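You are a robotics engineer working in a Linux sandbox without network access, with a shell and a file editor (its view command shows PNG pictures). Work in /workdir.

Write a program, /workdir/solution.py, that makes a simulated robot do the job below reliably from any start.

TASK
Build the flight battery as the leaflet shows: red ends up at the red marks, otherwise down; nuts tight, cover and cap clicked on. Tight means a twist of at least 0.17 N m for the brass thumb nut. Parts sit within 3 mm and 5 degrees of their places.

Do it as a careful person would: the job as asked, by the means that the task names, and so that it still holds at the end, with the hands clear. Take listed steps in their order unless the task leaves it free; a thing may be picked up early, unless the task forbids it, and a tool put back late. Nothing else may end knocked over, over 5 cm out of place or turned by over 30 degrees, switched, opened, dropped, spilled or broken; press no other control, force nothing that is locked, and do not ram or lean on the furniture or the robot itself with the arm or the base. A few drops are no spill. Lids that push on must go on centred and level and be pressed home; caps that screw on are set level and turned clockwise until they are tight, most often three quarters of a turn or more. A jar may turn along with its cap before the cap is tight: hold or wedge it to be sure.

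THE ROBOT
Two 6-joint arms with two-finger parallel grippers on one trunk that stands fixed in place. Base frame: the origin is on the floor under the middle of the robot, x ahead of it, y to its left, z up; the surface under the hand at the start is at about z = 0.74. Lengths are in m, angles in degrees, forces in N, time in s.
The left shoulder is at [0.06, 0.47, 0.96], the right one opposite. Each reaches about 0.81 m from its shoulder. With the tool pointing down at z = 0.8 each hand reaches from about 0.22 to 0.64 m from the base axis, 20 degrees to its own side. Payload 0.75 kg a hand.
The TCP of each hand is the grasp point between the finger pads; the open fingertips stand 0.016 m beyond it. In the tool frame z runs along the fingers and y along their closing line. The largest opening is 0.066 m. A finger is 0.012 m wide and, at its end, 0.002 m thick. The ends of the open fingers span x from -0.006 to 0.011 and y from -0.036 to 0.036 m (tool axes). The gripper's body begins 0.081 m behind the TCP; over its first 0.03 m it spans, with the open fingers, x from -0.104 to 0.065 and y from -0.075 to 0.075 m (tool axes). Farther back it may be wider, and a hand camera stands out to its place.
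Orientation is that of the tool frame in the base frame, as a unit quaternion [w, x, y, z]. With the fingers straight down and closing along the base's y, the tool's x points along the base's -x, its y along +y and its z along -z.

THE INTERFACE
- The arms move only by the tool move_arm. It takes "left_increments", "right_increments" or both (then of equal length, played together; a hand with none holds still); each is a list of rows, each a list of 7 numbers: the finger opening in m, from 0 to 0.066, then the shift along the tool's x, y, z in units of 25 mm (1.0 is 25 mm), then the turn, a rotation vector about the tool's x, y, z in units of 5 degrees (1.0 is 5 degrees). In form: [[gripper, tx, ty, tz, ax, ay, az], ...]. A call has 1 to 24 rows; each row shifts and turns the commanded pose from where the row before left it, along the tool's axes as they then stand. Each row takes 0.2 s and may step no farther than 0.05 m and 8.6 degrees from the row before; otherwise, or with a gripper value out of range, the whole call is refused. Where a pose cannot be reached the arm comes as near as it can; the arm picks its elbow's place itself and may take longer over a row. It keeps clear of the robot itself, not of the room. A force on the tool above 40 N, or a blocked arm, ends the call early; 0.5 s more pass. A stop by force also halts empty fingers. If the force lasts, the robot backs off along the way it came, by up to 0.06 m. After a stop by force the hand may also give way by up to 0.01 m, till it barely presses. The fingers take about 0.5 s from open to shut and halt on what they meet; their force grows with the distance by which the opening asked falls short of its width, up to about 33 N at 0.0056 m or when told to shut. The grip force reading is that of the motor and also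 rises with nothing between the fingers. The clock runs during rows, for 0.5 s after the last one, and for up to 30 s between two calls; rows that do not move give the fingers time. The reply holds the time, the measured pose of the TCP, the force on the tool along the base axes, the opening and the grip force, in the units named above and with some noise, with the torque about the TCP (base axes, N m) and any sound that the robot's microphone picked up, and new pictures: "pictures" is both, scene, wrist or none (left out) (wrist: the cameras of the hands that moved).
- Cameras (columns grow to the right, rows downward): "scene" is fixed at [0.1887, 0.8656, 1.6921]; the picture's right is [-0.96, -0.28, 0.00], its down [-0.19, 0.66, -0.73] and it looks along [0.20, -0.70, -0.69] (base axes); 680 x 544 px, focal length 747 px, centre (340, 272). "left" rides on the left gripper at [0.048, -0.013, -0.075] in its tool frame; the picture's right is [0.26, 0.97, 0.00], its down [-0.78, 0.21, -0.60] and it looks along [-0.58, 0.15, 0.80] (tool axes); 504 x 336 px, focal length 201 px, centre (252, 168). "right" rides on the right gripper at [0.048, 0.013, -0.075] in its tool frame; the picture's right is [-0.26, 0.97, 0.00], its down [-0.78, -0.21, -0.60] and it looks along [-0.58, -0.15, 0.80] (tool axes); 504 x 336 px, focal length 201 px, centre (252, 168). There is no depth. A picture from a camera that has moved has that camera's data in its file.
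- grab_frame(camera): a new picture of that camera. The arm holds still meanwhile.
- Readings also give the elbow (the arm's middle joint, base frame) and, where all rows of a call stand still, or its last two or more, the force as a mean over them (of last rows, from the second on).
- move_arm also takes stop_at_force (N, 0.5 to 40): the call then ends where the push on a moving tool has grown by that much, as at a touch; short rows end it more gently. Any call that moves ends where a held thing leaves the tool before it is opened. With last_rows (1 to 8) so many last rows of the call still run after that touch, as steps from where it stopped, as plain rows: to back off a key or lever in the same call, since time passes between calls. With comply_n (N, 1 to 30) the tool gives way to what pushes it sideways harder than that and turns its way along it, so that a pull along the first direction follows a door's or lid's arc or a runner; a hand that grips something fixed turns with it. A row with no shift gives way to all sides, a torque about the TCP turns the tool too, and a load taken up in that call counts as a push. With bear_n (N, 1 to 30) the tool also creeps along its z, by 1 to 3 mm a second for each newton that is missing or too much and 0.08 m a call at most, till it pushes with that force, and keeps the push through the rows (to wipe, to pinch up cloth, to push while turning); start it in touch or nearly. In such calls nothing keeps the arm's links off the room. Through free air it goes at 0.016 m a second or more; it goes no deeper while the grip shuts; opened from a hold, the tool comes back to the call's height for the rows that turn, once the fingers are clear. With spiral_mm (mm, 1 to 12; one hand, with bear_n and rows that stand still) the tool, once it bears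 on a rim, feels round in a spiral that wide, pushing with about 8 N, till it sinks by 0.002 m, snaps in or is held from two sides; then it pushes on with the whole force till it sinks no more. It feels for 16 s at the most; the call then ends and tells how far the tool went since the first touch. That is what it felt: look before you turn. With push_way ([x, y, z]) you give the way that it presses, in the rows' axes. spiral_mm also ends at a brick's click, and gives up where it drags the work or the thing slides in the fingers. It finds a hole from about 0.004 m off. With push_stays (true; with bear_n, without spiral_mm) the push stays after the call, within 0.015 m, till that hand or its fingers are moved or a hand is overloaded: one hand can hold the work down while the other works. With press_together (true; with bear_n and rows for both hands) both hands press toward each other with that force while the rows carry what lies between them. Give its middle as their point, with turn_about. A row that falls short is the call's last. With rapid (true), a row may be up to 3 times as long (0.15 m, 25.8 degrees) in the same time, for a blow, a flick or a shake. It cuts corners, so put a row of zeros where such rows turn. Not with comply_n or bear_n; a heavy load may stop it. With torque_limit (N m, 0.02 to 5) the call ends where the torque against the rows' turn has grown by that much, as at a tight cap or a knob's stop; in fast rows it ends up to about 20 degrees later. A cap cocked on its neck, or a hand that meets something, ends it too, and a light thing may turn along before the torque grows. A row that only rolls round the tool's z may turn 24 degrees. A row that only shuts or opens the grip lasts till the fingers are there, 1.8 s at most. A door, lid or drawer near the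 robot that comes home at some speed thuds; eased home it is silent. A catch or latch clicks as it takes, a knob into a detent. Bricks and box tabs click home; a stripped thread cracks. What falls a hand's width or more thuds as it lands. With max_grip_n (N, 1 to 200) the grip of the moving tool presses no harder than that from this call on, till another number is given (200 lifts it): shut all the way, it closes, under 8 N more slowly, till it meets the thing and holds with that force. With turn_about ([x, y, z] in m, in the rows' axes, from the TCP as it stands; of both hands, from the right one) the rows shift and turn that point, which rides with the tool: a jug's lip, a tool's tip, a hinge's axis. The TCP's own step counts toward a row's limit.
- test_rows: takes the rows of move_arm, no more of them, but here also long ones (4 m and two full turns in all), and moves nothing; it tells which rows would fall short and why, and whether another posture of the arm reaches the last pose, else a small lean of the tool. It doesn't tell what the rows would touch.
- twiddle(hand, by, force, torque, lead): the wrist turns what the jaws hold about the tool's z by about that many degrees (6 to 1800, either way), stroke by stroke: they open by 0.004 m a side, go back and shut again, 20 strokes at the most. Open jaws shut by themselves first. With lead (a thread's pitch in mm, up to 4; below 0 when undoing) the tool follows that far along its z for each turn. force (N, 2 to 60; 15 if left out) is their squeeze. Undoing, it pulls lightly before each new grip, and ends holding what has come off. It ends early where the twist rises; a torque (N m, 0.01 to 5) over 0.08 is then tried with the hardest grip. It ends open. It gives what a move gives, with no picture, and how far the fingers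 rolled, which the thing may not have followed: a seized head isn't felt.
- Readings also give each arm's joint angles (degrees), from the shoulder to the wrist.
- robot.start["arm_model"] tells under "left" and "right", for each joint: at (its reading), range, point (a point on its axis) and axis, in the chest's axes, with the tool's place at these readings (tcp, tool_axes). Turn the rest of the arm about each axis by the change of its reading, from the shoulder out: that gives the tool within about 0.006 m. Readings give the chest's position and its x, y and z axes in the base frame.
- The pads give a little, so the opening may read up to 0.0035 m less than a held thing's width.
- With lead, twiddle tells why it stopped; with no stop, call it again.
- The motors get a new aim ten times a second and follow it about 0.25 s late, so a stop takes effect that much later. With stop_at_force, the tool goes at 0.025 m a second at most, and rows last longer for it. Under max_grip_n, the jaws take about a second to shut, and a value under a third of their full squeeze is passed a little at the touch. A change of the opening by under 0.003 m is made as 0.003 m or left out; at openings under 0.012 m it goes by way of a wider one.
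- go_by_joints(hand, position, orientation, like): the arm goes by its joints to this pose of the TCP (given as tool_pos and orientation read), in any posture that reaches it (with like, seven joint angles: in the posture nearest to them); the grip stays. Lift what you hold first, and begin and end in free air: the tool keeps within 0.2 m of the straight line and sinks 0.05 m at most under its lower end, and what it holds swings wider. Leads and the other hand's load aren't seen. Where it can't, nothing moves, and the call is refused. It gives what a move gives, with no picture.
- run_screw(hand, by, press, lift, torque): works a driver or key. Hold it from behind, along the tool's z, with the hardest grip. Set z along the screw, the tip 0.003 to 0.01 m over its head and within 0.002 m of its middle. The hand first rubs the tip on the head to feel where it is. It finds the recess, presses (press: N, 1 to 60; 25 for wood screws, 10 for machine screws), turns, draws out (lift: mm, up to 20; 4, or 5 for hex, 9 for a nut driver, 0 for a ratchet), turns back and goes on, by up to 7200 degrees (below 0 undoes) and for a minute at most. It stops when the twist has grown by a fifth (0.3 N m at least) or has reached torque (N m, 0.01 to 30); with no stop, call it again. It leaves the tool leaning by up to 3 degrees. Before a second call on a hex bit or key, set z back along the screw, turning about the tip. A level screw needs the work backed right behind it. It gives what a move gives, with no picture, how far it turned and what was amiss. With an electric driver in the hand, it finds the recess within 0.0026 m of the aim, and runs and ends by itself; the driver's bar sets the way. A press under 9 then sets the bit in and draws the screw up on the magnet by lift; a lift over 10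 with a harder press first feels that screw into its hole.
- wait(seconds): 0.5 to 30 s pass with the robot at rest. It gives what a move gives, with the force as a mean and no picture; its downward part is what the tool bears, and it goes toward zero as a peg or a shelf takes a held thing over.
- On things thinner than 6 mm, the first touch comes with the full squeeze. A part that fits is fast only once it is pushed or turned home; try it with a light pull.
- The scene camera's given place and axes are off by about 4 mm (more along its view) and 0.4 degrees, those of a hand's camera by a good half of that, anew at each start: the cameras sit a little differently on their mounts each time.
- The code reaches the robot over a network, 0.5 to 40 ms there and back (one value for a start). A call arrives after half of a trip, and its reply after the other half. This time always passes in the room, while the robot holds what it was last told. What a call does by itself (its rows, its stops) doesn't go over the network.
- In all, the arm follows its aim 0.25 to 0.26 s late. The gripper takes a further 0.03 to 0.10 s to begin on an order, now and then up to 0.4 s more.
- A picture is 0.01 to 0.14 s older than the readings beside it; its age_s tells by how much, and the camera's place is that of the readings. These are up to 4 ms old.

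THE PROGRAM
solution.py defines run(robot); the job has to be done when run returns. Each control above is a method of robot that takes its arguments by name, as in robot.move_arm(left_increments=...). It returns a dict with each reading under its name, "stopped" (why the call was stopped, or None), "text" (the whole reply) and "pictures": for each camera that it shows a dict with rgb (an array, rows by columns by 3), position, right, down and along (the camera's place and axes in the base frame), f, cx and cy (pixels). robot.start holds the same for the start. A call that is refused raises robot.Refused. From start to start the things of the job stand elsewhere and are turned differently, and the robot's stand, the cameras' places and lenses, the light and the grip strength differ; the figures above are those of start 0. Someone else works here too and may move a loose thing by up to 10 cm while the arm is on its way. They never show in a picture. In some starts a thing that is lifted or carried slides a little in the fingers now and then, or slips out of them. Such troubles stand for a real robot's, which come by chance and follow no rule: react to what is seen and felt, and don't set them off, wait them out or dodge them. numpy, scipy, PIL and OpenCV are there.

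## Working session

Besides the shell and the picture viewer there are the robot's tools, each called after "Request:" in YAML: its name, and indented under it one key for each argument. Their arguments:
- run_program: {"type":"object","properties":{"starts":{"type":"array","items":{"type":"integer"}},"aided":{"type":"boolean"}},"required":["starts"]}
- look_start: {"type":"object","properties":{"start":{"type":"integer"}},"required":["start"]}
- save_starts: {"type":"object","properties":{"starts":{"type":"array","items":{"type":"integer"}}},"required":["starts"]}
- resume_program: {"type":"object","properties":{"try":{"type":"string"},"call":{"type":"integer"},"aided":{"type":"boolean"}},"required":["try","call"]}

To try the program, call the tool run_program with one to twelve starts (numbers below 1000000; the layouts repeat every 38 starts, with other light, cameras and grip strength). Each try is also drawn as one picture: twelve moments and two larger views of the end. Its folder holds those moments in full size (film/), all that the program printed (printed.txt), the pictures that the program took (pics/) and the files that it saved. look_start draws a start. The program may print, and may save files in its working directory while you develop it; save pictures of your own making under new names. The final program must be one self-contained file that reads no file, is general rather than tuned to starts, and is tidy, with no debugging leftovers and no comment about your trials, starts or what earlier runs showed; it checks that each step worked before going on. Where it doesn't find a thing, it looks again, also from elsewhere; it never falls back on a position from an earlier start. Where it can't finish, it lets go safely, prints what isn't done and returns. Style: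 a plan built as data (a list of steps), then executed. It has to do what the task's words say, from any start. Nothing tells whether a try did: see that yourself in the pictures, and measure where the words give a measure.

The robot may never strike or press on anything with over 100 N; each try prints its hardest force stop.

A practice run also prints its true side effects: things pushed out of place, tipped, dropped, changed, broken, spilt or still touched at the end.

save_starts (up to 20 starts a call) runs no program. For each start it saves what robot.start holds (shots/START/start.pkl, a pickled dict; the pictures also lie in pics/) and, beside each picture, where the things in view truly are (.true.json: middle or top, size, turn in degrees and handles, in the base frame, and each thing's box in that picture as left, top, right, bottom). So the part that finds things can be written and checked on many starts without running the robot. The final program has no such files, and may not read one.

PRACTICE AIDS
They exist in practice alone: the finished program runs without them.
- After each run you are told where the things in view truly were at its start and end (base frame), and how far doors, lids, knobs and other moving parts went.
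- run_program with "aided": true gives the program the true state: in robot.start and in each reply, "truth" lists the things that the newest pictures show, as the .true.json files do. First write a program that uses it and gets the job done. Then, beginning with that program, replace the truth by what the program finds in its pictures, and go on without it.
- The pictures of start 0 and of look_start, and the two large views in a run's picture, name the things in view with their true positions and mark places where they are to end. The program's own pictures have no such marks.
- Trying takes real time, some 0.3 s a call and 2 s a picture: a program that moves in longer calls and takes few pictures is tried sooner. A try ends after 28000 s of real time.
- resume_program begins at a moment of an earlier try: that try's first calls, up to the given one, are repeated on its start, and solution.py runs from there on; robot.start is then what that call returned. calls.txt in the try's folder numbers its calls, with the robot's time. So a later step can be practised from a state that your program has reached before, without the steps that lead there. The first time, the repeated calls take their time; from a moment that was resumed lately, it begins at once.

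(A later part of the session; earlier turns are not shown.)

```bash
cd /workdir && cat src/a_geo.py src/b_parts.py src/c_view.py
```

```text
import collections
import contextlib
import copy
import functools
import itertools

import cv2
import numpy as np
from scipy.spatial import ConvexHull
from scipy.spatial.transform import Rotation

rad, deg, norm = np.radians, np.degrees, np.linalg.norm
X, Y, Z = np.eye(3)
TABLE = 740.0


# ---------------------------------------------------------------- poses (mm)

def turn(vector):
    return Rotation.from_rotvec(vector).as_matrix()


def turn_of(matrix):
    return Rotation.from_matrix(matrix).as_rotvec()


def about(axis, angle):
    """Rotation about coordinate axis 0, 1 or 2 by an angle in radians."""
    c, s = np.cos(angle), np.sin(angle)
    i, j = (axis + 1) % 3, (axis + 2) % 3
    R = np.eye(3)
    R[i, i], R[i, j], R[j, i], R[j, j] = c, -s, s, c
    return R


def pose(position=(0, 0, 0), rotation=np.eye(3)):
    T = np.eye(4)
    T[:3, :3], T[:3, 3] = rotation, position
    return T


def flat(x, y, z=0.0, yaw=0.0):
    return pose((x, y, z), about(2, rad(yaw)))


def inverse(T):
    return pose(-T[:3, :3].T @ T[:3, 3], T[:3, :3].T)


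def apply(T, points):
    return np.asarray(points) @ T[:3, :3].T + T[:3, 3]


def nudged(T, twist):
    """T shifted by twist[:3] and turned about its own origin by twist[3:]."""
    return pose(T[:3, 3] + twist[:3], turn(twist[3:]) @ T[:3, :3])


def twist_between(A, B):
    return np.r_[B[:3, 3] - A[:3, 3], turn_of(B[:3, :3] @ A[:3, :3].T)]


def twist_at(point, axes=np.eye(3)):
    """Matrix that turns a twist about a point, given in these axes, into one about the origin."""
    return np.block([[axes, np.cross(np.eye(3), point) @ axes], [np.zeros((3, 3)), axes]])


def spread(shift, angle):
    """Standard deviations of a twist, from millimetres and degrees."""
    return np.r_[np.ones(3) * shift, rad(np.ones(3) * angle)]


def shifted(T, vector):
    return pose(T[:3, 3] + vector, T[:3, :3])


def yaw_of(T):
    return deg(np.arctan2(T[1, 0] - T[0, 1], T[0, 0] + T[1, 1]))


def tilt_of(T):
    return deg(np.arccos(np.clip(T[2, 2], -1, 1)))


def unit(v):
    return v / np.maximum(norm(v, axis=-1, keepdims=True), 1e-9)


def wrapped(angle, period=360.0):
    return (angle + period / 2) % period - period / 2


# -------------------------------------------------------------------- solids

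def line_samples(a, b, step=1.0):
    n = max(1, int(norm(b - a) / step))
    t = (np.arange(n) + 0.5)[:, None] / n
    return np.c_[a + t * (b - a), np.tile(unit(b - a), (n, 1))]


def ring_samples(x, y, z, r, step=1.0):
    a = np.linspace(0, 2 * np.pi, max(12, int(2 * np.pi * r / step)), endpoint=False)
    c, s, o = np.cos(a), np.sin(a), np.zeros_like(a)
    return np.c_[x + r * c, y + r * s, o + z, -s, c, o]


def thinned(points, step=3.0):
    return points[np.unique(np.floor(points / step), axis=0, return_index=True)[1]]


def through_tubes(eye, rays, tubes):
    """Where each ray enters and leaves each upright tube (x, y, r)."""
    off = eye[:2] - tubes[:, :2]
    a = np.maximum((rays[:, :2] ** 2).sum(1), 1e-12)[:, None]
    b = rays[:, :2] @ off.T
    disc = b * b - a * ((off ** 2).sum(1) - tubes[:, 2] ** 2)
    root = np.sqrt(np.maximum(disc, 0))
    return np.where(disc > 0, (-b - root) / a, np.inf), np.where(disc > 0, (-b + root) / a, -np.inf)


class Solid:
    """A convex block or an upright rod, with upright holes through it."""

    def __init__(self, colour, planes, edges, span, tube=None, holes=(), traced=True, corners=None):
        self.colour, self.planes, self.span, self.traced = colour, np.array(planes, float), span, traced
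        self.tube = None if tube is None else np.array([tube], float)
        self.holes = np.array(holes, float).reshape(-1, 3)
        rims = [ring_samples(x, y, z, r) for x, y, r in self.holes for z in span]
        self.edges = np.vstack(edges + rims)
        self.corners = thinned(self.edges[:, :3] if corners is None else corners)

    def outline(self, eye):
        """Points and tangents of all edges, with a rod's two limbs as seen from the eye."""
        if self.tube is None:
            return self.edges
        x, y, r = self.tube[0]
        far = np.hypot(eye[0] - x, eye[1] - y)
        if far <= r:
            return self.edges
        angles = np.arctan2(eye[1] - y, eye[0] - x) + np.array([1, -1]) * np.arccos(r / far)
        limbs = [line_samples(*(np.array([x + r * np.cos(a), y + r * np.sin(a), z]) for z in self.span))
                 for a in angles]
        return np.vstack([self.edges] + limbs)

    def hit(self, eye, rays):
        """Distance along each ray to the solid, and whether it ends on the wall of a hole."""
        slope = rays @ self.planes[:, :3].T
        t = -(self.planes[:, :3] @ eye + self.planes[:, 3]) / np.where(slope == 0, 1e-12, slope)
        near = np.where(slope < 0, t, -np.inf).max(1)
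        far = np.where(slope >= 0, t, np.inf).min(1)
        if self.tube is not None:
            t0, t1 = through_tubes(eye, rays, self.tube)
            near, far = np.maximum(near, t0[:, 0]), np.minimum(far, t1[:, 0])
        wall = np.zeros(len(rays), bool)
        if len(self.holes):
            t0, t1 = through_tubes(eye, rays, self.holes)
            inside = (t0 <= near[:, None]) & (near[:, None] < t1)
            wall = inside.any(1)
            near = np.where(wall, np.where(inside, t1, -np.inf).max(1), near)
        return np.where((near < far) & (near > 0), near, np.inf), wall

    def distance(self, points):
        """How far points lie outside the solid's faces (holes left out), negative inside."""
        d = points @ self.planes[:, :3].T + self.planes[:, 3]
        if self.tube is not None:
            d = np.c_[d, norm(points[:, :2] - self.tube[0, :2], axis=1) - self.tube[0, 2]]
        return d.max(1)


def block(colour, half_x, half_y, z0, z1, x=0.0, y=0.0, **more):
    lo, hi = np.array([x - half_x, y - half_y, z0]), np.array([x + half_x, y + half_y, z1])
    planes = np.vstack([np.c_[np.eye(3), -hi], np.c_[-np.eye(3), lo]])
    corners = [np.where(k, hi, lo) for k in itertools.product((0, 1), repeat=3)]
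    edges = [line_samples(a, b) for a, b in itertools.combinations(corners, 2) if (a != b).sum() == 1]
    return Solid(colour, planes, edges, (z0, z1), **more)


def rod(colour, r, z0, z1, x=0.0, y=0.0, bore=0.0, **more):
    edges = [ring_samples(x, y, z, r) for z in (z0, z1)]
    return Solid(colour, [(0, 0, 1, -z1), (0, 0, -1, z0)], edges, (z0, z1), (x, y, r),
                 [(x, y, bore)] if bore else (), **more)


def hull(colour, corners, lines=()):
    corners = np.array(corners, float)
    shell = ConvexHull(corners)
    pairs = lines or {tuple(sorted(p)) for s in shell.simplices for p in itertools.combinations(s, 2)}
    edges = [line_samples(corners[a], corners[b], 1.0 if lines else 6.0) for a, b in pairs]
    return Solid(colour, np.unique(shell.equations.round(6), axis=0), edges,
                 (corners[:, 2].min(), corners[:, 2].max()), traced=bool(lines),
                 corners=np.vstack([line_samples(a, b, 4.0)[:, :3] for a, b in itertools.combinations(corners, 2)]
                                   + [corners]))


class Shape:
    def __init__(self, *solids):
        self.solids = solids
        self.points = np.vstack([s.corners for s in solids])
        self.boxes = np.array([(s.corners.min(0), s.corners.max(0)) for s in solids])
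        self.middle = (self.points.min(0) + self.points.max(0)) / 2
        self.radius = norm(self.points - self.middle, axis=1).max() + 1

    def distance(self, points, enough):
        points = points[((points > self.boxes[:, 0].min(0) - enough) & (points < self.boxes[:, 1].max(0) + enough)).all(1)]
        if not len(points):
            return enough
        near = ((self.boxes[:, 0] < points.max(0) + enough) & (self.boxes[:, 1] > points.min(0) - enough)).all(1)
        return min([enough] + [self.solids[k].distance(points).min() for k in np.flatnonzero(near)])


class Body:
    def __init__(self, kind, shape, T):
        self.kind, self.shape, self.T = kind, shape, T


def clearance(body, others, enough=15.0):
    """Room between a body and the others, as far as it is less than enough."""
    middle = apply(body.T, body.shape.middle)
    for other in others:
        if norm(apply(other.T, other.shape.middle) - middle) < body.shape.radius + other.shape.radius + enough:
            for a, b in ((body, other), (other, body)):
                enough = b.shape.distance(apply(inverse(b.T) @ a.T, a.shape.points), max(enough, 0)) if enough > 0 else enough
    return enough


def lowest(body):
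    return (body.shape.points @ body.T[2, :3]).min() + body.T[2, 3]


# --------------------------------------------------------------------- parts
# Each part has its origin under its middle, x ahead and y to the left as it lies in the pack.

BEIGE = np.array([160.0, 145, 110])
SLATE, STEEL, BLUE, RED = (70, 70, 72), (150, 150, 148), (30, 65, 130), (200, 55, 40)
TEAL, BLACK, GREEN, OLIVE = (55, 140, 110), (42, 41, 39), (30, 90, 45), (85, 105, 82)
ORANGE, COPPER, BRASS, YELLOW = (200, 85, 30), (150, 80, 35), (140, 100, 25), (195, 155, 25)
WHITE = (200, 195, 180)

COLUMNS = (-37.5, -12.5, 12.5, 37.5)
HOLES = [(x, y) for y in COLUMNS for x in (12.5, -12.5)]
STUDS = (-63.0, 63.0)
SLOTS = [(x, y) for y in (-75, -25, 25, 75) for x in (-25, 25)]
NEST_FLOOR, BLOCK_TOP, BOARD_TOP, STUD_TOP = 7.8, 34.0, 91.7, 105.0


def rack_shape(slots):
    return Shape(block(WHITE, 47, 97, 0, 18, traced=False), block(WHITE, 47, 97, 18, 22),
                 *[rod(TEAL, 10.25, 6, 75.5, x, y) for x, y in slots])


def base_shape(marked):
    return Shape(
        block(SLATE, 29, 81, 0, BLOCK_TOP, holes=[(x, y, 11.05) for x, y in HOLES]),
        block(BLACK, 25, 50, 7, 7.8, traced=False),
        *[rod(COPPER, 7.5, 7, 8, x, y, traced=False) for x, y in HOLES],
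        *[block(RED, 2.8, 8, 26.5, BLOCK_TOP + 0.25, np.sign(x) * 26.5, y) for x, y in marked],
        *[rod((110, 100, 85), 2.87, 30, 89, 0, y) for y in STUDS],
        *[rod((170, 170, 165), 2.9, 89, STUD_TOP, 0, y, traced=False) for y in STUDS],
        block(BLUE, 35.6, 87.65, -1.45, 7.6), block(STEEL, 44, 104, -NEST_FLOOR, -1.45, traced=False))


SHAPES = {
    "base": base_shape([]),
    "rack": rack_shape([]),
    "cell": Shape(rod(TEAL, 10.25, 0.3, 69.7)),
    "cell, red up": Shape(rod(TEAL, 10.25, 0.3, 57.8), rod(RED, 10.3, 57.8, 69), rod(STEEL, 4.5, 60, 70)),
    "cell, red down": Shape(rod(TEAL, 10.25, 12.2, 69.7), rod(RED, 10.3, 1, 12.2),
                            rod(STEEL, 9, 60, 70, traced=False)),
    "frame": Shape(
        block(BLACK, 24.45, 74, 0, 2.9, holes=[(x, y, 5) for x, y in HOLES] + [(0, y, 3.4) for y in STUDS]),
        *[rod(BLACK, 8, 1, 17, 0, y, bore=3.4) for y in STUDS],
        *[block(BLACK, 24.45, 3.25, 1, 7.5, 0, y) for y in (-50, -25, 0, 25, 50)],
        *[block(BLACK, 1.35, 50, 1, 7.5, x, 0) for x in (-23.1, 23.1)]),
    "link": Shape(block(COPPER, 20.5, 8, 0, 2.9), block(ORANGE, 10.9, 5.9, 1, 13)),
    "board": Shape(
        block(GREEN, 22, 74, 0, 1.5, holes=[(0, y, 3.4) for y in STUDS]),
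        *[block((55, 70, 55), 15.7, 5.8, 1, 11, 0, y, traced=False) for y in (-19, 19)],
        *[block(STEEL, 15.7, 5.8, 11, 11.1, 0, y) for y in (-19, 19)],
        *[block((58, 58, 58), 2.9, 4.4, 1, 2.8, x, y) for x in (-12, 0, 12) for y in (-37.6, 37.6)],
        rod(BLACK, 9, 1, 25.5), rod((165, 125, 40), 7.5, 20, 33)),
    "nut": Shape(rod(BRASS, 12.5, 3.5, 14, bore=3.3), rod(BRASS, 8, 0, 4, bore=3.3, traced=False)),
    "cover": Shape(block(OLIVE, 29, 81, 0, 79, holes=[(0, 0, 11.5)]),
                   block((230, 165, 35), 0.2, 70.1, 58, 66.5, -29.1)),
    "cap": Shape(rod(YELLOW, 12.25, 0, 14)),
    "leaflet": Shape(hull(WHITE, [(x, y, z) for y in (-255, 255)
                                  for x, z in ((122, -6), (272, 262), (330, 262), (330, -6))])),
}

VIVID = ("link", "nut", "cap")
WEIGHTS = {"cell": 0.7, "cover": 1.0}

# What a part is found by: its hue (degrees), saturation and brightness (the table has 160), the height
# of that colour over the table, its area (mm2), the gaps that it may have, and the yaws to try.
Look = collections.namedtuple("Look", "hue saturation brightness height area gap yaws")
LOOKS = {
    "base": Look((195, 245), (0.3, 1), (25, 255), 10, (300, 9000), 30, (0,)),
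    "rack": Look((130, 190), (0.25, 1), (40, 255), 42, (2000, 22000), 50, range(-90, 90, 9)),
    "cover": Look((62, 165), (0.08, 0.42), (30, 190), 45, (5000, 40000), 10, range(-42, 43, 7)),
    "board": Look((95, 165), (0.35, 1), (25, 170), 2, (1500, 8000), 16, range(-88, 90, 8)),
    "frame": Look((0, 360), (0, 0.4), (5, 82), 6, (2500, 11000), 4, range(-88, 90, 8)),
    "link": Look((11, 33), (0.45, 1), (40, 999), 6, (200, 1400), 4, range(-90, 90, 12)),
    "nut": Look((33, 66), (0.48, 1), (40, 999), 8, (200, 1400), 4, (0,)),
    "cap": Look((33, 66), (0.48, 1), (40, 999), 8, (200, 1400), 4, (0,)),
}


@functools.lru_cache(maxsize=32)
def hand_shape(opening):
    """The gripper in tool axes."""
    blade = np.array([(10, 0.1, 16.1), (-1.9, 0, 16.3), (7.9, 2.1, 16), (-1.5, 2.1, 16),
                      (20.9, 5.2, -40), (-21.8, 5.55, -40), (19.45, 26.5, -40), (-18, 26, -40)])
    root = np.array([(x, y, z) for y in (5.5, 27)
                     for x, z in ((20.9, -38), (29, -46), (29, -55), (21, -81), (-21, -81), (-25, -52), (-21, -38))])
    fingers = [hull(BLACK, (corners + (0, opening / 2, 0)) * (1, side, 1), lines)
               for side in (1, -1) for corners, lines in ((blade, [(0, 1), (1, 5), (2, 6)]), (root, ()))]
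    bulk = [block(BLACK, 32, 75, -112, -81, traced=False), block(BLACK, 32, 40, -200, -112, traced=False),
            block(BLACK, 36, 26, -165, -90, -68, traced=False), block(BLACK, 16, 30, -112, -77, 49, traced=False)]
    return Shape(*fingers, *bulk)


# ------------------------------------------------------------------ pictures

RANDOM = np.random.default_rng(0)
EDGE_NOISE = 0.9


def cast(bodies, eye, rays):
    """Depth, expected colour and index of the body that each ray meets first (-1: none)."""
    depth = np.full(len(rays), np.inf)
    colour = np.tile(BEIGE, (len(rays), 1))
    owner = np.full(len(rays), -1)
    for k, body in enumerate(bodies):
        to = apply(body.T, body.shape.middle) - eye
        rows = np.flatnonzero(to @ to - np.maximum(rays @ to, 0) ** 2 < body.shape.radius ** 2)
        if not len(rows):
            continue
        start, ways = apply(inverse(body.T), eye), rays[rows] @ body.T[:3, :3]
        for solid in body.shape.solids:
            t, wall = solid.hit(start, ways)
            first = np.flatnonzero(t < depth[rows])
            top = start[2] + t[first] * ways[first, 2] > solid.span[1] - 1e-3
            shade = np.where(wall[first], 0.35, np.where(top, 1.0, 0.7))
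            depth[rows[first]], owner[rows[first]] = t[first], k
            colour[rows[first]] = shade[:, None] * solid.colour
    return depth, colour, owner


def contrast(a, b):
    """The part of the steps from colours a to b that holds in any light, and whether they have such a part."""
    sizes, grey = norm([a, b], axis=2), unit(unit(a + 10) + unit(b + 10))
    light = ((b - a) * grey).sum(1, keepdims=True) * grey
    step = b - a - light * np.clip(2.3 - sizes.max(0) / sizes.min(0), 0, 0.9)[:, None]
    firm = norm(step, axis=1) > 25
    return np.where(firm[:, None], step, b - a), firm


def coloured(look, colours):
    """Which of the colours are those of a look."""
    hsv = cv2.cvtColor(np.array(colours, np.float32).reshape(-1, 1, 3), cv2.COLOR_RGB2HSV).reshape(colours.shape)
    low, high = np.transpose([look.hue, look.saturation, look.brightness])
    return ((low <= hsv) & (hsv <= high)).all(-1)


class Edges:
    """Points on model edges that a picture should show, with the colour step across each."""

    def __init__(self, **columns):
        self.__dict__.update(columns)

    def __len__(self):
        return len(self.point)

    def __getitem__(self, rows):
        return Edges(**{name: column[rows] for name, column in self.__dict__.items()})


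class View:
    """A picture, with the pose T of its camera (x right, y down, z ahead)."""

    def __init__(self, picture):
        self.rgb = np.array(picture["rgb"], np.float32)
        self.f, self.centre = picture["f"], np.array([picture["cx"], picture["cy"]]) - 0.5
        axes = Rotation.from_matrix(np.c_[picture["right"], picture["down"], picture["along"]])
        self.T = pose(1000 * np.array(picture["position"]), axes.as_matrix())
        self.size = np.array(self.rgb.shape[1::-1])
        self.slopes = {}

    @property
    def eye(self):
        return self.T[:3, 3]

    def project(self, points):
        local = (points - self.eye) @ self.T[:3, :3]
        return np.where(local[..., 2:] > 5, local[..., :2] / np.maximum(local[..., 2:], 5), 99) * self.f + self.centre

    def rays(self, pixels):
        return unit(np.c_[(pixels - self.centre) / self.f, np.ones(len(pixels))] @ self.T[:3, :3].T)

    def inside(self, pixels, margin=3):
        return ((pixels >= margin) & (pixels <= self.size - 1 - margin)).all(-1)

    def on_level(self, pixels, z):
        rays = self.rays(pixels)
        return self.eye + rays * ((z - self.eye[2]) / np.minimum(rays[:, 2:], -0.02))

    def sample(self, pixels, image=None, mode=cv2.INTER_LINEAR):
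        where = np.ascontiguousarray(pixels, np.float32).reshape(len(pixels), -1, 2)
        found = cv2.remap(self.rgb if image is None else image, where, None, mode, borderMode=cv2.BORDER_REPLICATE)
        return found.reshape(pixels.shape[:-1] + (-1,))

    def silhouette(self, bodies):
        """Mask of the pixels that these bodies cover."""
        mask = np.zeros(self.rgb.shape[:2], np.uint8)
        for body in bodies:
            for solid in body.shape.solids:
                points = apply(body.T, solid.corners)
                pixels = self.project(points[(points - self.eye) @ self.T[:3, 2] > 6])
                if len(pixels) > 2:
                    cv2.fillConvexPoly(mask, cv2.convexHull(np.clip(pixels, -3000, 3000).astype(np.int32)), 1)
        return mask

    def balance(self, bodies, gain):
        """Scales the colours so that the bare table is beige; the old gain serves if little of it shows."""
        grid = np.array([(x, y, TABLE) for x in range(300, 700, 12) for y in range(-380, 340, 12)], float)
        pixels = self.project(grid)
        pixels = pixels[self.inside(pixels)].astype(int)
        pixels = pixels[self.silhouette(bodies)[pixels[:, 1], pixels[:, 0]] == 0]
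        colours = self.rgb[pixels[:, 1], pixels[:, 0]]
        if len(colours) > 40:
            gain = BEIGE / np.median(colours[colours.sum(1) > 0.7 * np.percentile(colours.sum(1), 80)], axis=0)
        self.rgb *= gain
        return gain

    def flow(self, points):
        """How the pixels of points move with a twist about the origin of the base frame."""
        R = self.T[:3, :3]
        local = (points - self.eye) @ R
        g = self.f / local[:, 2, None, None] * (R.T[:2] - (local[:, :2] / local[:, 2:])[:, :, None] * R[:, 2])
        return np.concatenate([g, np.cross(points[:, None], g)], axis=2)

    def trace(self, body, others, spacing=2.0):
        """The edges of a body that are neither hidden nor crowded by other edges."""
        bodies = [body] + others
        eye = apply(inverse(body.T), self.eye)
        rows = np.vstack([s.outline(eye) for s in body.shape.solids if s.traced])
        point = apply(body.T, rows[:, :3])
        pixel = self.project(point)
        run = self.project(point + rows[:, 3:] @ body.T[:3, :3].T) - pixel
        length = norm(run, axis=1) * self.inside(pixel)
        edges = Edges(point=point, pixel=pixel, normal=unit(run)[:, ::-1] * (1, -1))
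        edges = edges[np.diff(np.floor(np.cumsum(length) / spacing), prepend=0) > 0]
        way = edges.point - self.eye
        edges = edges[cast(bodies, self.eye, unit(way))[0] > norm(way, axis=1) - 0.7]
        sides = np.array([-0.4, 0.4, -1.8, 1.8])[:, None, None] * edges.normal + edges.pixel
        depth, colour, owner = (a.reshape(4, len(edges), *a.shape[1:])
                                for a in cast(bodies, self.eye, self.rays(sides.reshape(-1, 2))))
        edges.step, edges.firm = contrast(colour[2], colour[3])
        edges.outward = (owner[2] == 0) * 1.0 - (owner[3] == 0)
        size = norm(edges.step, axis=1)
        clean = (np.abs(((colour[:2] - colour[2:]) * unit(edges.step)).sum(2)) < 0.5 * size).all(0)
        hand = np.array([False] + [b.kind == "hand" for b in others] + [False])[owner]
        screened = hand & ((depth < norm(edges.point - self.eye, axis=1) + 2) | (body.kind not in VIVID))
        return edges[clean & ~screened.any(0) & (owner == 0).any(0) & (size > 12)]

    def response(self, edges, pixels, blur):
        """How well the picture shows each edge at the given pixels (edges by trials by 2), 0 to 1."""
        if blur not in self.slopes:
            soft = cv2.GaussianBlur(self.rgb, (0, 0), blur)
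            self.slopes[blur] = [cv2.Sobel(soft, -1, *d, ksize=1, scale=0.5) for d in ((1, 0), (0, 1))]
        gx, gy = (np.einsum("nmc,nc->nm", self.sample(pixels, s), unit(edges.step)) for s in self.slopes[blur])
        nx, ny = edges.normal.T[:, :, None]
        across = gx * nx + gy * ny - 0.7 * np.abs(gy * nx - gx * ny)
        expected = norm(edges.step, axis=1)[:, None] / (2.5 * np.hypot(blur, 1.0))
        return np.tanh(np.maximum(across, 0) / (0.6 * expected))

    def measure(self, edges, reach):
        """Offset of each edge in the picture along its normal (pixels), and the trust in it."""
        offsets = np.arange(-reach - 2, reach + 2.01, 0.5)
        along = edges.normal[:, ::-1] * (1, -1)
        spots = edges.pixel[:, None] + offsets[:, None] * edges.normal[:, None]
        profile = sum(self.sample(spots + k * along[:, None], mode=cv2.INTER_CUBIC) for k in (-0.7, 0, 0.7)) / 3
        slope, linear = (np.einsum("nkc,nc->nk", p[:, 2:] - p[:, :-2], unit(edges.step))
                         for p in (profile, np.maximum(profile, 0) ** 1.8))
        offsets = offsets[1:-1]
        peaks = (slope[:, 1:-1] >= slope[:, :-2]) & (slope[:, 1:-1] > slope[:, 2:])
        favour = np.exp(-0.5 * (offsets[1:-1] / reach) ** 2) * (np.abs(offsets[1:-1]) <= reach)
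        best = (slope[:, 1:-1] * peaks * favour).argmax(1) + 1
        rows = np.arange(len(edges))
        height = slope[rows, best] * peaks[rows, best - 1]
        linear = linear * (np.abs(offsets - offsets[best, None]) <= 2)
        lobe = np.maximum(linear - 0.4 * linear.max(1, keepdims=True), 0)
        offset = lobe @ offsets / np.maximum(lobe.sum(1), 1e-6)
        trust = np.clip(height / (0.08 * norm(edges.step, axis=1) + 3) - 0.5, 0, 1)
        return offset, trust * (np.abs(offsets[best]) <= reach)

    def search(self, body, others, S):
        """Tries poses of a body, spread by the covariance S. Gives the best score and that pose."""
        edges = self.trace(body, others, 3.0)
        if len(edges) < 10:
            return 0.0, body.T
        edges = edges[::1 + len(edges) // 150]
        root = np.linalg.cholesky(S)
        flow = self.flow(edges.point) @ twist_at(body.T[:3, 3]) @ root
        _, swing, ways = np.linalg.svd(np.einsum("nk,nkj->nj", edges.normal, flow) / len(edges) ** 0.5, False)
        best, limit = np.zeros((1, 6)), np.inf
        for blur in (5.0, 3.0, 1.7, 1.0):
            if blur > 1 and (swing[0] < blur / 1.5 or 4 * blur > np.ptp(edges.pixel, axis=0).max()):
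                continue
            count = 1500 if limit > swing[0] > 2 * blur else 400
            jumps = RANDOM.normal(size=(count, 6)) * np.minimum(1.2, limit / np.maximum(swing, 1e-9)) @ ways
            trials = np.vstack([best, best[np.arange(count) % len(best)] + jumps])
            pixels = edges.pixel[:, None] + (flow @ trials.T).transpose(0, 2, 1)
            score = self.response(edges, pixels, blur).mean(0) - 0.004 * (trials ** 2).sum(1)
            best, limit = trials[np.argsort(-score)[:5]], blur / 3
        return score.max(), nudged(body.T, root @ best[0])

    def refine(self, body, others, expected, S):
        """Moves a body onto its edges, held by a prior. Gives the share of them found and the new covariance."""
        prior = np.diag(np.r_[np.zeros(6), 0.2 ** -2])
        prior[:6, :6] = np.linalg.inv(S)
        for reach in (3.0, 2.0, 1.5):
            edges = self.trace(body, others)
            if len(edges) < 14:
                return None, S
            offset, trust = self.measure(edges, reach)
            flow = self.flow(edges.point) @ twist_at(body.T[:3, 3])
            J = np.c_[np.einsum("nk,nkj->nj", edges.normal, flow), edges.outward]
            pull, change = prior @ np.r_[twist_between(expected, body.T), 0], np.zeros(7)
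            for width in (1.0, 0.5, 0.33, 0.33):
                weight = trust / (1 + ((offset - J @ change) / (width * reach)) ** 2) / EDGE_NOISE ** 2
                H = J.T @ (weight[:, None] * J) + prior
                change = np.linalg.solve(H, J.T @ (weight * offset) - pull)
            body.T = nudged(body.T, change[:6])
        self.fitted = edges, offset - J @ change, trust
        found = (trust > 0.3) & (np.abs(offset - J @ change) < 0.8)
        return np.average(found, weights=np.where(edges.firm, 1, 0.25)), np.linalg.inv(H)[:6, :6]

    def bare(self, body, others):
        """Share of a body that lies in the picture and is not hidden by the others."""
        points = apply(body.T, body.shape.points[::1 + len(body.shape.points) // 150])
        way = points - self.eye
        return np.mean(self.inside(self.project(points)) & (cast(others, self.eye, unit(way))[0] > norm(way, axis=1) - 3))

    def surface(self, body, others):
        """Seen and expected colours on a grid over what shows of a body, and those points in its axes."""
        pixels = self.project(apply(body.T, body.shape.points))
        low, high = np.clip([pixels.min(0), pixels.max(0)], 1, self.size - 2)
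        pixels = np.stack(np.meshgrid(*np.linspace(low, high, 30).T), -1).reshape(-1, 2)
        rays = self.rays(pixels)
        depth, colour, owner = cast([body] + others, self.eye, rays)
        own = owner == 0
        return self.sample(pixels)[own], colour[own], apply(inverse(body.T), self.eye + rays[own] * depth[own, None])

    def likeness(self, body, others):
        """Share of what should show in a body's own colour that does."""
        seen, expected, _ = self.surface(body, others)
        due = coloured(LOOKS[body.kind], expected) if len(seen) else []
        return coloured(LOOKS[body.kind], seen[due]).mean() if any(due) else 0.0

    def blobs(self, look, others, bounds):
        """Middles of the patches of a part's colour, as they lie at its height within the bounds."""
        (x0, x1), (y0, y1) = bounds
        grid = np.stack(np.meshgrid(np.arange(x0, x1, 2.0), np.arange(y0, y1, 2.0), [TABLE + look.height]), -1)[:, :, 0]
        pixels = self.project(grid)
        covered = cv2.dilate(self.silhouette(others), np.ones((5, 5), np.uint8))
        mask = (self.inside(pixels) & (unit(grid - self.eye)[..., 2] < -0.42) & coloured(look, self.sample(pixels))
                & (self.sample(pixels, covered, cv2.INTER_NEAREST)[..., 0] == 0))
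        mask = cv2.morphologyEx(mask.astype(np.uint8), cv2.MORPH_OPEN, np.ones((2, 2), np.uint8))
        count, labels = cv2.connectedComponents(cv2.dilate(mask, np.ones((1 + look.gap // 2,) * 2, np.uint8)))
        patches = sorted((grid[(labels == k) & (mask > 0)] for k in range(1, count)), key=len, reverse=True)
        return [np.mean(cv2.boxPoints(cv2.minAreaRect(p[:, :2].astype(np.float32))), axis=0)
                for p in patches if look.area[0] <= 4 * len(p) <= look.area[1]]
```

```bash
cd /workdir && cat src/d_arm.py src/e_world.py src/f_motion.py
```

```text
# ---------------------------------------------------------------------- arms

UPPER_ARM, FOREARM, HAND = np.array([59.5, 0, 300]), 300.0, 199.8
LOWEST, HIGHEST = rad([-170, -100, 19, -170, 8, -170]), rad([170, 68, 165, 170, 120, 170])
STIFFNESS = np.array([43, 265, 227, 10, 37, 10.4])
DOWN, PAD = np.diag([-1.0, 1, -1]), np.array([4.0, 0, 12])


def leaning(azimuth, lean, roll=0.0):
    """Tool axes: fingers down, leaning out toward the azimuth, rolled about their own axis (degrees)."""
    return about(2, rad(azimuth)) @ about(1, -rad(lean)) @ DOWN @ about(2, rad(roll))


class Linkage:
    """The joints of one arm: waist, shoulder, elbow, forearm roll, wrist pitch, wrist roll."""

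    def __init__(self, shoulder):
        self.shoulder = np.array(shoulder, float)

    def chain(self, q):
        """Tool pose, joint axes and a point on each axis."""
        waist = about(2, q[0])
        fore = waist @ about(1, q[1] + q[2])
        rolled = fore @ about(2, q[3])
        tool = rolled @ about(1, q[4]) @ about(2, q[5])
        elbow = self.shoulder + waist @ about(1, q[1]) @ UPPER_ARM
        wrist = elbow + FOREARM * fore[:, 2]
        axes = np.array([Z, waist[:, 1], waist[:, 1], fore[:, 2], rolled[:, 1], tool[:, 2]])
        return pose(wrist + HAND * tool[:, 2], tool), axes, np.array([self.shoulder] * 2 + [elbow] + [wrist] * 3)

    def solve(self, T):
        """Joint angles for a tool pose; beyond its reach the arm is stretched toward it."""
        x, y, z = T[:3, 3] - HAND * T[:3, 2] - self.shoulder
        upper, offset = norm(UPPER_ARM), np.arctan2(UPPER_ARM[0], UPPER_ARM[2])
        bend = np.arccos(np.clip((x * x + y * y + z * z - upper ** 2 - FOREARM ** 2) / (2 * upper * FOREARM), -1, 1))
        waist = np.arctan2(y, x)
        lift = np.arctan2(np.hypot(x, y), z) - np.arctan2(FOREARM * np.sin(bend), upper + FOREARM * np.cos(bend))
        M = (about(2, waist) @ about(1, lift + bend)).T @ T[:3, :3]
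        return np.array([waist, lift - offset, bend + offset, np.arctan2(M[1, 2], M[0, 2]),
                         np.arccos(np.clip(M[2, 2], -1, 1)), np.arctan2(M[2, 1], -M[2, 0])])

    @staticmethod
    def spare(q):
        """Degrees left to the nearest joint limit."""
        return deg(min((q - LOWEST).min(), (HIGHEST - q).min()))


class Arm(Linkage):
    """An arm: its readings, its command, and the estimate of where its tool and camera truly are.

    Its errors are six joint offsets, a twist of the camera on its mount, and a small twist of the tool.
    """
    kind = "hand"
    DOUBT = np.r_[rad([1, 1.5, 2, 2, 3, 3]), spread(2.5, 0.3), spread(0.5, 0.15)]

    def __init__(self, side, start):
        self.side, self.sign = side, 1 if side == "left" else -1
        super().__init__((60, 470 * self.sign, 960))
        self.error, self.held, self.gain = np.zeros(18), None, np.ones(3)
        self.read(start)
        self.mount = inverse(self.chain(self.q)[0]) @ View(start["pictures"][side]).T
        self.aim, self.stale, self.asked = self.neutral(self.q)[0], np.inf, 66.0

    def read(self, reply):
        w, x, y, z = reply[self.side + "_orientation"]
        self.q = self.solve(pose(1000 * np.array(reply[self.side + "_tool_pos"]), Rotation.from_quat([x, y, z, w]).as_matrix()))
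        self.opening = 1000 * reply[self.side + "_grip_width"]
        self.force = np.array(reply[self.side + "_force"])
        self.shape = hand_shape(round(2 * max(self.opening, 0)) / 2)
        self.correct(0.0)

    def neutral(self, q):
        """The command that holds the joints at q against their sag, and the play that friction leaves each."""
        T, axes, _ = self.chain(q)
        out, levers = norm((apply(T, (0, 0, -HAND)) - self.shoulder)[:2]), axes[3:5] @ np.cross(Z, T[:3, 2])
        load = 0.0 if self.held is None else WEIGHTS.get(self.held.kind.split(",")[0], 0.0)
        sag = rad([0, 0.0027 * out + 0.2 * load, 0.55 + 0.2 * load, *(0.28 + 0.3 * load) * levers, 0])
        return q - sag, rad([0.28, 0.0016 * out, 0.3, 0.12, 0.15, 0.4])

    @property
    def strain(self):
        """How far the command lies under the one that would hold the tool still."""
        return (self.chain(self.neutral(self.q)[0])[0] - self.chain(self.aim)[0])[2, 3]

    def correct(self, change):
        self.error = self.error + change
        self.T = self.tool_at(self.q)

    def tool_at(self, q):
        return nudged(self.chain(q + self.error[:6])[0], self.error[12:])

    def joints_for(self, T):
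        """The readings at which the tool truly stands at T."""
        return self.solve(nudged(T, -self.error[12:])) - self.error[:6]

    def jacobian(self, point):
        """The twist about a point that each joint makes."""
        _, axes, pivots = self.chain(self.q + self.error[:6])
        return np.c_[np.cross(axes, point - pivots), axes].T

    @property
    def lens(self):
        return nudged(self.mount, self.error[6:12])

    @property
    def camera(self):
        return self.T @ self.lens

    def motion(self, size):
        """How the tool's pose depends on the unknowns, as a twist about the origin."""
        M = np.zeros((6, size))
        M[:, self.rows] = np.c_[self.jacobian(np.zeros(3)), np.zeros((6, 6)), twist_at(self.T[:3, 3])]
        return M

    def camera_motion(self, size):
        M = self.motion(size)
        M[:, self.rows][:, 6:12] = twist_at(self.camera[:3, 3], self.T[:3, :3])
        return M


# ------------------------------------------------------- what is known so far

class Thing:
    """A part: its pose in the base frame or, while it is held, in the axes of that hand."""

    def __init__(self, kind, T):
        self.kind, self.shape, self.rest, self.hand = kind, SHAPES[kind], T, None
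        self.placed = self.clicked = False

    @property
    def T(self):
        return self.rest if self.hand is None else self.hand.T @ self.rest

    def become(self, kind):
        self.kind, self.shape = kind, SHAPES[kind]

    def correct(self, twist):
        self.rest = nudged(self.rest, twist)

    def motion(self, size):
        """How its pose depends on the unknowns, as a twist about the origin."""
        M = np.zeros((6, size)) if self.hand is None else self.hand.motion(size)
        M[:, self.rows] = twist_at(self.T[:3, 3], np.eye(3) if self.hand is None else self.hand.T[:3, :3])
        return M


class World:
    """The things and the arms' errors, kept in one Kalman filter that the pictures feed."""
    PICTURE_DOUBT = np.diag(spread(0.12, 0.08) ** 2)

    def __init__(self, arms):
        self.arms, self.things, self.members, self.last_seen = arms, [], [], {}
        self.P = np.zeros((0, 0))
        for arm in arms:
            self.enrol(arm, arm.DOUBT)

    def enrol(self, member, doubt):
        member.rows = slice(len(self.P), len(self.P) + len(doubt))
        self.P = np.pad(self.P, (0, len(doubt)))
        self.P[member.rows, member.rows] = np.diag(doubt ** 2)
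        self.members.append(member)

    def add(self, kind, T, doubt):
        thing = Thing(kind, T)
        self.enrol(thing, doubt)
        self.things.append(thing)
        return thing

    def forget(self, thing):
        """Drops a thing that is no longer where it was; its last place tells where to look for it."""
        self.last_seen[family(thing)] = np.r_[thing.T[:2, 3], TABLE]
        self.things.remove(thing)
        if thing.hand:
            thing.hand.held = None

    def loosen(self, thing, doubt, point=None):
        """Adds doubt to a thing's pose; the turn is about a point in the frame that it rests in."""
        B = twist_at(np.zeros(3) if point is None else point - thing.rest[:3, 3])
        self.P[thing.rows, thing.rows] += B @ np.diag(doubt ** 2) @ B.T

    def put(self, thing, T, doubt, hand=None, point=None):
        """Starts a thing's pose afresh, at rest or in a hand."""
        thing.rest, thing.hand = T, hand
        self.P[thing.rows, :] = self.P[:, thing.rows] = 0
        self.loosen(thing, doubt, point)

    def drift(self, arm, distance):
        """The part of an arm's error that depends on its posture fades and renews as it moves."""
        keep = np.exp(-distance / 150.0)
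        rows = slice(arm.rows.stop - 6, arm.rows.stop)
        self.P[rows, :] *= keep
        self.P[:, rows] *= keep
        self.P[rows, rows] += np.diag(arm.DOUBT[-6:] ** 2 * (1 - keep ** 2))
        arm.correct(np.r_[np.zeros(12), (keep - 1) * arm.error[12:]])

    def of(self, kind):
        return [t for t in self.things if t.kind.startswith(kind)]

    @property
    def base(self):
        return self.of("base")[0]

    def bodies(self, *without):
        leaflet = [Body("leaflet", SHAPES["leaflet"], t.T) for t in self.of("base")]
        return [b for b in self.things + self.arms + leaflet if b not in without]

    def view(self, arm, picture):
        view = View(picture)
        view.arm, view.T = arm, arm.camera
        arm.gain = view.balance(self.bodies(), arm.gain)
        return view

    def relative(self, view, body):
        """How the pose of a body, as the camera has it, depends on the unknowns; and its covariance."""
        size = len(self.P)
        A = twist_at(-body.T[:3, 3]) @ (body.motion(size) - view.arm.camera_motion(size))
        return A, A @ self.P @ A.T + self.PICTURE_DOUBT

    def sight(self, view, body, least=0.6, start=None):
        """Fits a body to a picture; if enough of its edges show, all estimates learn from that.

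        Gives True then, False if the body is not where it should be, None if it is out of sight.
        """
        view.T = view.arm.camera
        A, S = self.relative(view, body)
        probe, others = Body(body.kind, body.shape, body.T), self.bodies(body)
        probe.T = view.search(probe, others, S)[1] if start is None else start
        view.share, after = view.refine(probe, others, body.T, S)
        if view.share is None:
            return None
        twist, seen = twist_between(body.T, probe.T), inverse(view.T) @ probe.T
        view.surprise = twist @ np.linalg.solve(S, twist)
        if view.share < least or view.surprise > 45:
            return False
        gain = np.linalg.solve(S, A @ self.P).T
        for _ in range(2):
            left = twist_between(body.T, view.arm.camera @ seen) - self.PICTURE_DOUBT @ np.linalg.solve(S, twist)
            for member in self.members:
                member.correct(gain[member.rows] @ left)
        self.P -= gain @ (S - after) @ gain.T
        self.P = (self.P + self.P.T) / 2
        view.T = view.arm.camera
        return True

    def spot(self, view, kind, bounds, shape=None):
        """Bodies of this kind that a picture shows on the table, apart from the known things."""
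        look, others, shape = LOOKS[kind], self.bodies(), shape or SHAPES[kind]
        rough = max(4.0, 0.14 * shape.radius)
        S = np.diag(spread((rough, rough, 0.3 * rough), (1.2, 1.2, 5 if len(look.yaws) > 1 else 2)) ** 2)
        for x, y in view.blobs(look, others, bounds)[:8]:
            guesses = [Body(kind, shape, flat(x, y, rest_height(kind), yaw)) for yaw in look.yaws]
            if max(view.bare(guess, others) for guess in guesses[::3]) < 0.7:
                continue
            T = max((view.search(guess, others, S) for guess in guesses), key=lambda found: found[0])[1]
            probe = Body(kind, shape, T)
            share = view.refine(probe, others, T, S)[0] or 0
            view.last = share, view.bare(probe, others), view.likeness(probe, others)
            if share > 0.62 and view.bare(probe, others) > 0.75 and view.likeness(probe, others) > 0.55:
                if kind not in ("nut", "cap") or round_kind(view, probe, others) == kind:
                    yield probe

    def adopt(self, view, probe):
        """Makes a spotted body a known thing."""
        T = flat(*probe.T[:2, 3], rest_height(probe.kind), yaw_of(probe.T))
        thing = self.add(probe.kind, T, spread((30, 30, 0.5 if probe.kind == "base" else 0.2), (0.1, 0.1, 10)))
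        thing.shape = probe.shape
        if self.sight(view, thing, start=probe.T):
            return thing
        self.things.remove(thing)
        return None


def family(thing):
    return thing.kind.split(",")[0]


def rest_height(kind):
    return TABLE + NEST_FLOOR * (kind == "base")


def round_kind(view, body, others):
    """Tells a nut, with its dark bore, from the cap; None if the picture is too coarse for that."""
    seen, _, points = view.surface(Body("cap", SHAPES["cap"], body.T), others)
    off, top = norm(points[:, :2], axis=1), points[:, 2] > 13.9
    middle, ring = seen[top & (off < 3)].sum(1), seen[top & (off > 6.5) & (off < 10)].sum(1)
    across = view.f * 6.6 * (view.eye[2] - body.T[2, 3]) / norm(view.eye - body.T[:3, 3]) ** 2
    if len(middle) < 3 or len(ring) < 20 or across < 3:
        return None
    depth = middle.min() / np.median(ring)
    view.depth = depth, across
    return "nut" if depth < 0.8 else "cap" if depth > 0.88 else None


# -------------------------------------------------------------------- motion

class Trouble(Exception):
    """A step did not go as planned."""


def line(arm, start, goal, pace):
    """Joint readings along a straight move of the tool, in steps of pace millimetres."""
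    twist = twist_between(start, goal)
    count = int(max(norm(twist[:3]) / pace, deg(norm(twist[3:])) / min(pace, 6))) + 1
    return [arm.joints_for(nudged(start, twist * k / count)) for k in range(1, count + 1)]


def sweep(start, goal):
    """Joint readings along an even move of all joints."""
    count = int(max(np.abs(goal - start) / rad([2.5, 2.5, 3, 7, 6, 8]))) + 1
    return list(np.linspace(start, goal, count + 1)[1:])


def ease(arm, T):
    """How comfortably an arm reaches a pose: 1 at ease, below 0 not at all."""
    q = arm.joints_for(T)
    return min(1.0, (arm.spare(q) - 2) / 13, (deg(q[2]) - 24) / 20, (deg(q[4]) - 12) / 15, (165 - abs(deg(q[3]))) / 50)


class Mover:
    """Moves the arms by the estimate of where they truly are."""

    def __init__(self, robot):
        self.robot = robot
        self.left, self.right = self.arms = [Arm(side, robot.start) for side in ("left", "right")]
        self.world = World(self.arms)

    def other(self, arm):
        return self.right if arm is self.left else self.left

    def call(self, control, **arguments):
        reply = getattr(self.robot, control)(**arguments)
        for arm in self.arms:
            before = arm.T
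            arm.read(reply)
            twist = twist_between(before, arm.T)
            self.world.drift(arm, 0.5 + norm(twist[:3]) + 150 * norm(twist[3:]))
        if reply.get("heard") or reply["stopped"]: self.note("HEARD", reply.get("heard"), reply["stopped"])
        return reply

    def command(self, arm, aims, rest=1, **options):
        """Plays joint commands as rows. Gives the last reply."""
        rows = []
        for aim in aims:
            before = arm.chain(arm.aim)[0]
            twist = twist_between(before, arm.chain(aim)[0])
            count = int(max(norm(twist[:3]) / 42, deg(norm(twist[3:])) / 8)) + 1
            for q in np.linspace(arm.aim, aim, count + 1)[1:]:
                after = arm.chain(q)[0]
                step, before = inverse(before) @ after, after
                rows.append(np.r_[arm.asked / 1000, step[:3, 3] / 25, deg(turn_of(step[:3, :3])) / 5].tolist())
            arm.aim = aim
        rows += [[arm.asked / 1000] + [0.0] * 6] * rest
        for part in np.array_split(rows, (len(rows) + 23) // 24):
            reply = self.call("move_arm", **{arm.side + "_increments": part.tolist()}, **options)
            arm.stale += 1
            if "out of reach" in reply["text"]:
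                reply["stopped"] = f"the {arm.side} hand falls short"
            if reply["stopped"]:
                arm.aim, arm.stale = arm.neutral(arm.q)[0], np.inf
                break
        if arm.held and arm.opening < 6:
            thing = arm.held
            self.world.forget(thing)
            raise Trouble(f"the {thing.kind} slipped out of the fingers")
        return reply

    def relax(self, arm):
        """Sets the command anew, to where the arm stands at rest; for free air only."""
        aim = arm.neutral(arm.q)[0]
        T = arm.chain(aim)[0]
        x, y, z, w = Rotation.from_matrix(T[:3, :3]).as_quat()
        like = np.insert(deg(arm.q) * np.array([-arm.sign, 1, 1, -arm.sign, 1, -arm.sign]), 2, 0)
        with contextlib.suppress(self.robot.Refused):
            self.call("go_by_joints", hand=arm.side, position=(T[:3, 3] / 1000).tolist(), orientation=[w, x, y, z],
                      like=like.tolist())
            arm.aim, arm.stale = aim, 0

    def follow(self, arm, path, **options):
        """Takes the joints through these readings; each command leads its joint by that joint's friction."""
        aims, aim, anchor = [], arm.aim, arm.q
        for q in path:
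            still, play = arm.neutral(q)
            moves = np.abs(q - anchor) > 0.12 * play
            aim = np.where(moves, still + np.sign(q - anchor) * play, aim)
            anchor = np.where(moves, q, anchor)
            aims.append(aim)
        return self.command(arm, aims, **options)

    def jog(self, arm, change):
        """Moves joints by small angles, taking up whatever play they have left in that direction."""
        still, play = arm.neutral(arm.q)
        way = np.sign(change)
        taken = np.clip(0.75 * play - way * (arm.aim - still), 0, 1.5 * play)
        return self.command(arm, [arm.aim + way * taken + change * share for share in (0.5, 1)])

    def glide(self, arm, goal, pace=8.0, **options):
        reply = self.follow(arm, line(arm, arm.T, goal, pace), **options)
        if reply["stopped"] and not options:
            raise Trouble(reply["stopped"])
        return reply

    def settle(self, arm, goal, point, allowed, above=False, tries=4):
        """Trims the tool's pose with the lightest joints that will do. Tells whether it got there.

        The errors that are allowed are those at a point (tool axes). With above, the tool stays
        over the goal, such that a move of the shoulder alone will take it there.
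        """
        for attempt in range(tries + 1):
            here = apply(arm.T, point)
            error = np.r_[apply(goal, point) - here, twist_between(arm.T, goal)[3:]]
            J = full = arm.jacobian(here)
            self.note("settle", attempt, error[2], end=" ")
            if above:
                error, J = error - J[:, 1] * error[2] / J[2, 1], J - np.outer(J[:, 1], J[2] / J[2, 1])
            self.note(np.r_[error[:3], deg(error[3:])])
            error, J = error / allowed, J / allowed[:, None]
            if np.abs(error).max() < 1 or attempt == tries or arm.strain > 20:
                return np.abs(error).max() < 1
            for joints in ([3, 4, 5], [2, 3, 4, 5], [0, 3, 4, 5], [0, 2, 3, 4, 5], [0, 1, 2, 3, 4, 5]):
                change = np.zeros(6)
                change[joints] = np.linalg.lstsq(J[:, joints], error, rcond=1e-6)[0]
                if np.abs(error - J @ change).max() < 0.7:
                    break
            if above:
                change[1] = -(full[2] @ change) / full[2, 1] * (abs(full[2] @ change) > 4)
            self.jog(arm, 0.85 * change)

    def dip(self, arm, drop, pace=3.0, **options):
        """Lowers (or raises) the tool by the shoulder alone, which leaves the other joints as they are trimmed."""
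        angle = -drop / arm.jacobian(arm.T[:3, 3])[2, 1]
        steps = np.linspace(0, angle, int(abs(drop) / pace) + 2)[1:]
        return self.follow(arm, [arm.q + np.eye(6)[1] * step for step in steps], **options)

    def press(self, arm, newtons):
        """Pushes straight down with the fingertips, harder and harder till it clicks. Tells whether it did."""
        rest, clicked = arm.aim, False
        give = -arm.jacobian(apply(arm.T, PAD))[2] / 1000 / STIFFNESS
        for force in np.linspace(0, newtons, 6)[1:]:
            reply = self.command(arm, list(np.linspace(arm.aim, rest + force * give, 4)[1:]))
            self.note("press", force, arm.T[:3, 3], arm.force, deg(arm.q - rest), {k: v for k, v in reply.items() if not k.startswith(('left', 'right', 'chest', 'time', 'text', 'pic', 'truth'))}, [x for x in reply['text'].split('\n') if not x.startswith(('left', 'right', 'chest', 'time'))])
            clicked = any(sound in reply.get("heard", "") for sound in ("snap", "click"))
            if clicked or reply["stopped"]:
                break
        self.command(arm, list(np.linspace(arm.aim, arm.neutral(arm.q)[0], 5)[1:]))
        return clicked

    def note(self, *words, **k):
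        pass

    def set_grip(self, arm, opening, **options):
        arm.asked = float(np.clip(opening, 0, 66))
        return self.command(arm, [], rest=2, **options)

    def room(self, arm, T, opening=None, without=(), enough=15.0):
        """Room around the hand, and what it holds, if the tool stood at T."""
        shape = arm.shape if opening is None else hand_shape(round(opening))
        bodies = [Body("hand", shape, T)] + [Body(t.kind, t.shape, T @ t.rest) for t in [arm.held] if t]
        others = self.world.bodies(arm, arm.held, *without)
        return min(min(clearance(b, others, enough), lowest(b) - TABLE + 4) for b in bodies)

    def raised(self, arm, T, height):
        """T, swung up about the shoulder till the hand and its load are over this height."""
        low = min([lowest(Body("hand", arm.shape, T))] + [lowest(Body(t.kind, t.shape, T @ t.rest)) for t in [arm.held] if t])
        out = apply(T, (0, 0, -HAND)) - arm.shoulder
        up = out[2] + max(height - low, 0)
        reach = min(norm(out[:2]), np.sqrt(max(max(norm(out), 585) ** 2 - up ** 2, 1e4)))
        return shifted(T, np.r_[unit(out[:2]) * reach, up] - out)

    def route(self, arm, goal):
        """Joint readings that lead up, over the things in the way and down to a pose; None if there are none."""
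        def free(path, start, need):
            halves = [(a + b) / 2 for a, b in zip([start] + path, path)]
            return all(arm.spare(q) > 1 and self.room(arm, arm.tool_at(q), enough=20) >= need for q in path[::-1] + halves)

        rooms, routes = [self.room(arm, T, enough=22) - 1.5 for T in (arm.T, goal)], []
        for height, tuck in itertools.product((0, 785, 815, 845, 880, 915, 960), (0, 1)):
            ends = [self.raised(arm, T, height) for T in (arm.T, goal)]
            first, last = (arm.joints_for(T) for T in ends)
            middle = (first + last) / 2 + tuck * rad([0, -16, 26, 0, -8, 0])
            legs = line(arm, arm.T, ends[0], 22), sweep(first, middle) + sweep(middle, last), line(arm, ends[1], goal, 18)
            routes.append((sum(map(len, legs)) + 6 * tuck, first, last, legs))
        for margin in (18, 11):
            for _, first, last, (up, over, down) in sorted(routes, key=lambda route: route[0]):
                if (free([first] + over, first, margin) and free(up, arm.q, min(rooms[0], 11))
                        and free(down, last, min(rooms[1], 11))):
                    return up + over + down
        return None

    def travel(self, arm, goal, aside=True):
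        """Goes to a pose through free air. With aside, the other hand is sent off if it is in the way."""
        if arm.stale > 20 and self.room(arm, arm.T) > 8:
            self.relax(arm)
        path = None if self.crowded(arm, [goal]) else self.route(arm, goal)
        if path is None and aside:
            self.park(self.other(arm))
            path = self.route(arm, goal)
        if path is None:
            raise Trouble(f"no free way for the {arm.side} hand")
        reply = self.follow(arm, path)
        if reply["stopped"]:
            raise Trouble(reply["stopped"])

    def crowded(self, arm, poses):
        """Whether the other hand is too near at any of these poses."""
        return any(clearance(Body("hand", arm.shape, T), [self.other(arm)], 20) < 20 for T in poses)

    def park(self, arm):
        home = pose((330, 330 * arm.sign, 980), leaning(-27 * arm.sign, 5))
        if norm(twist_between(arm.T, home)[:3]) > 40:
            self.travel(arm, home, aside=False)
```

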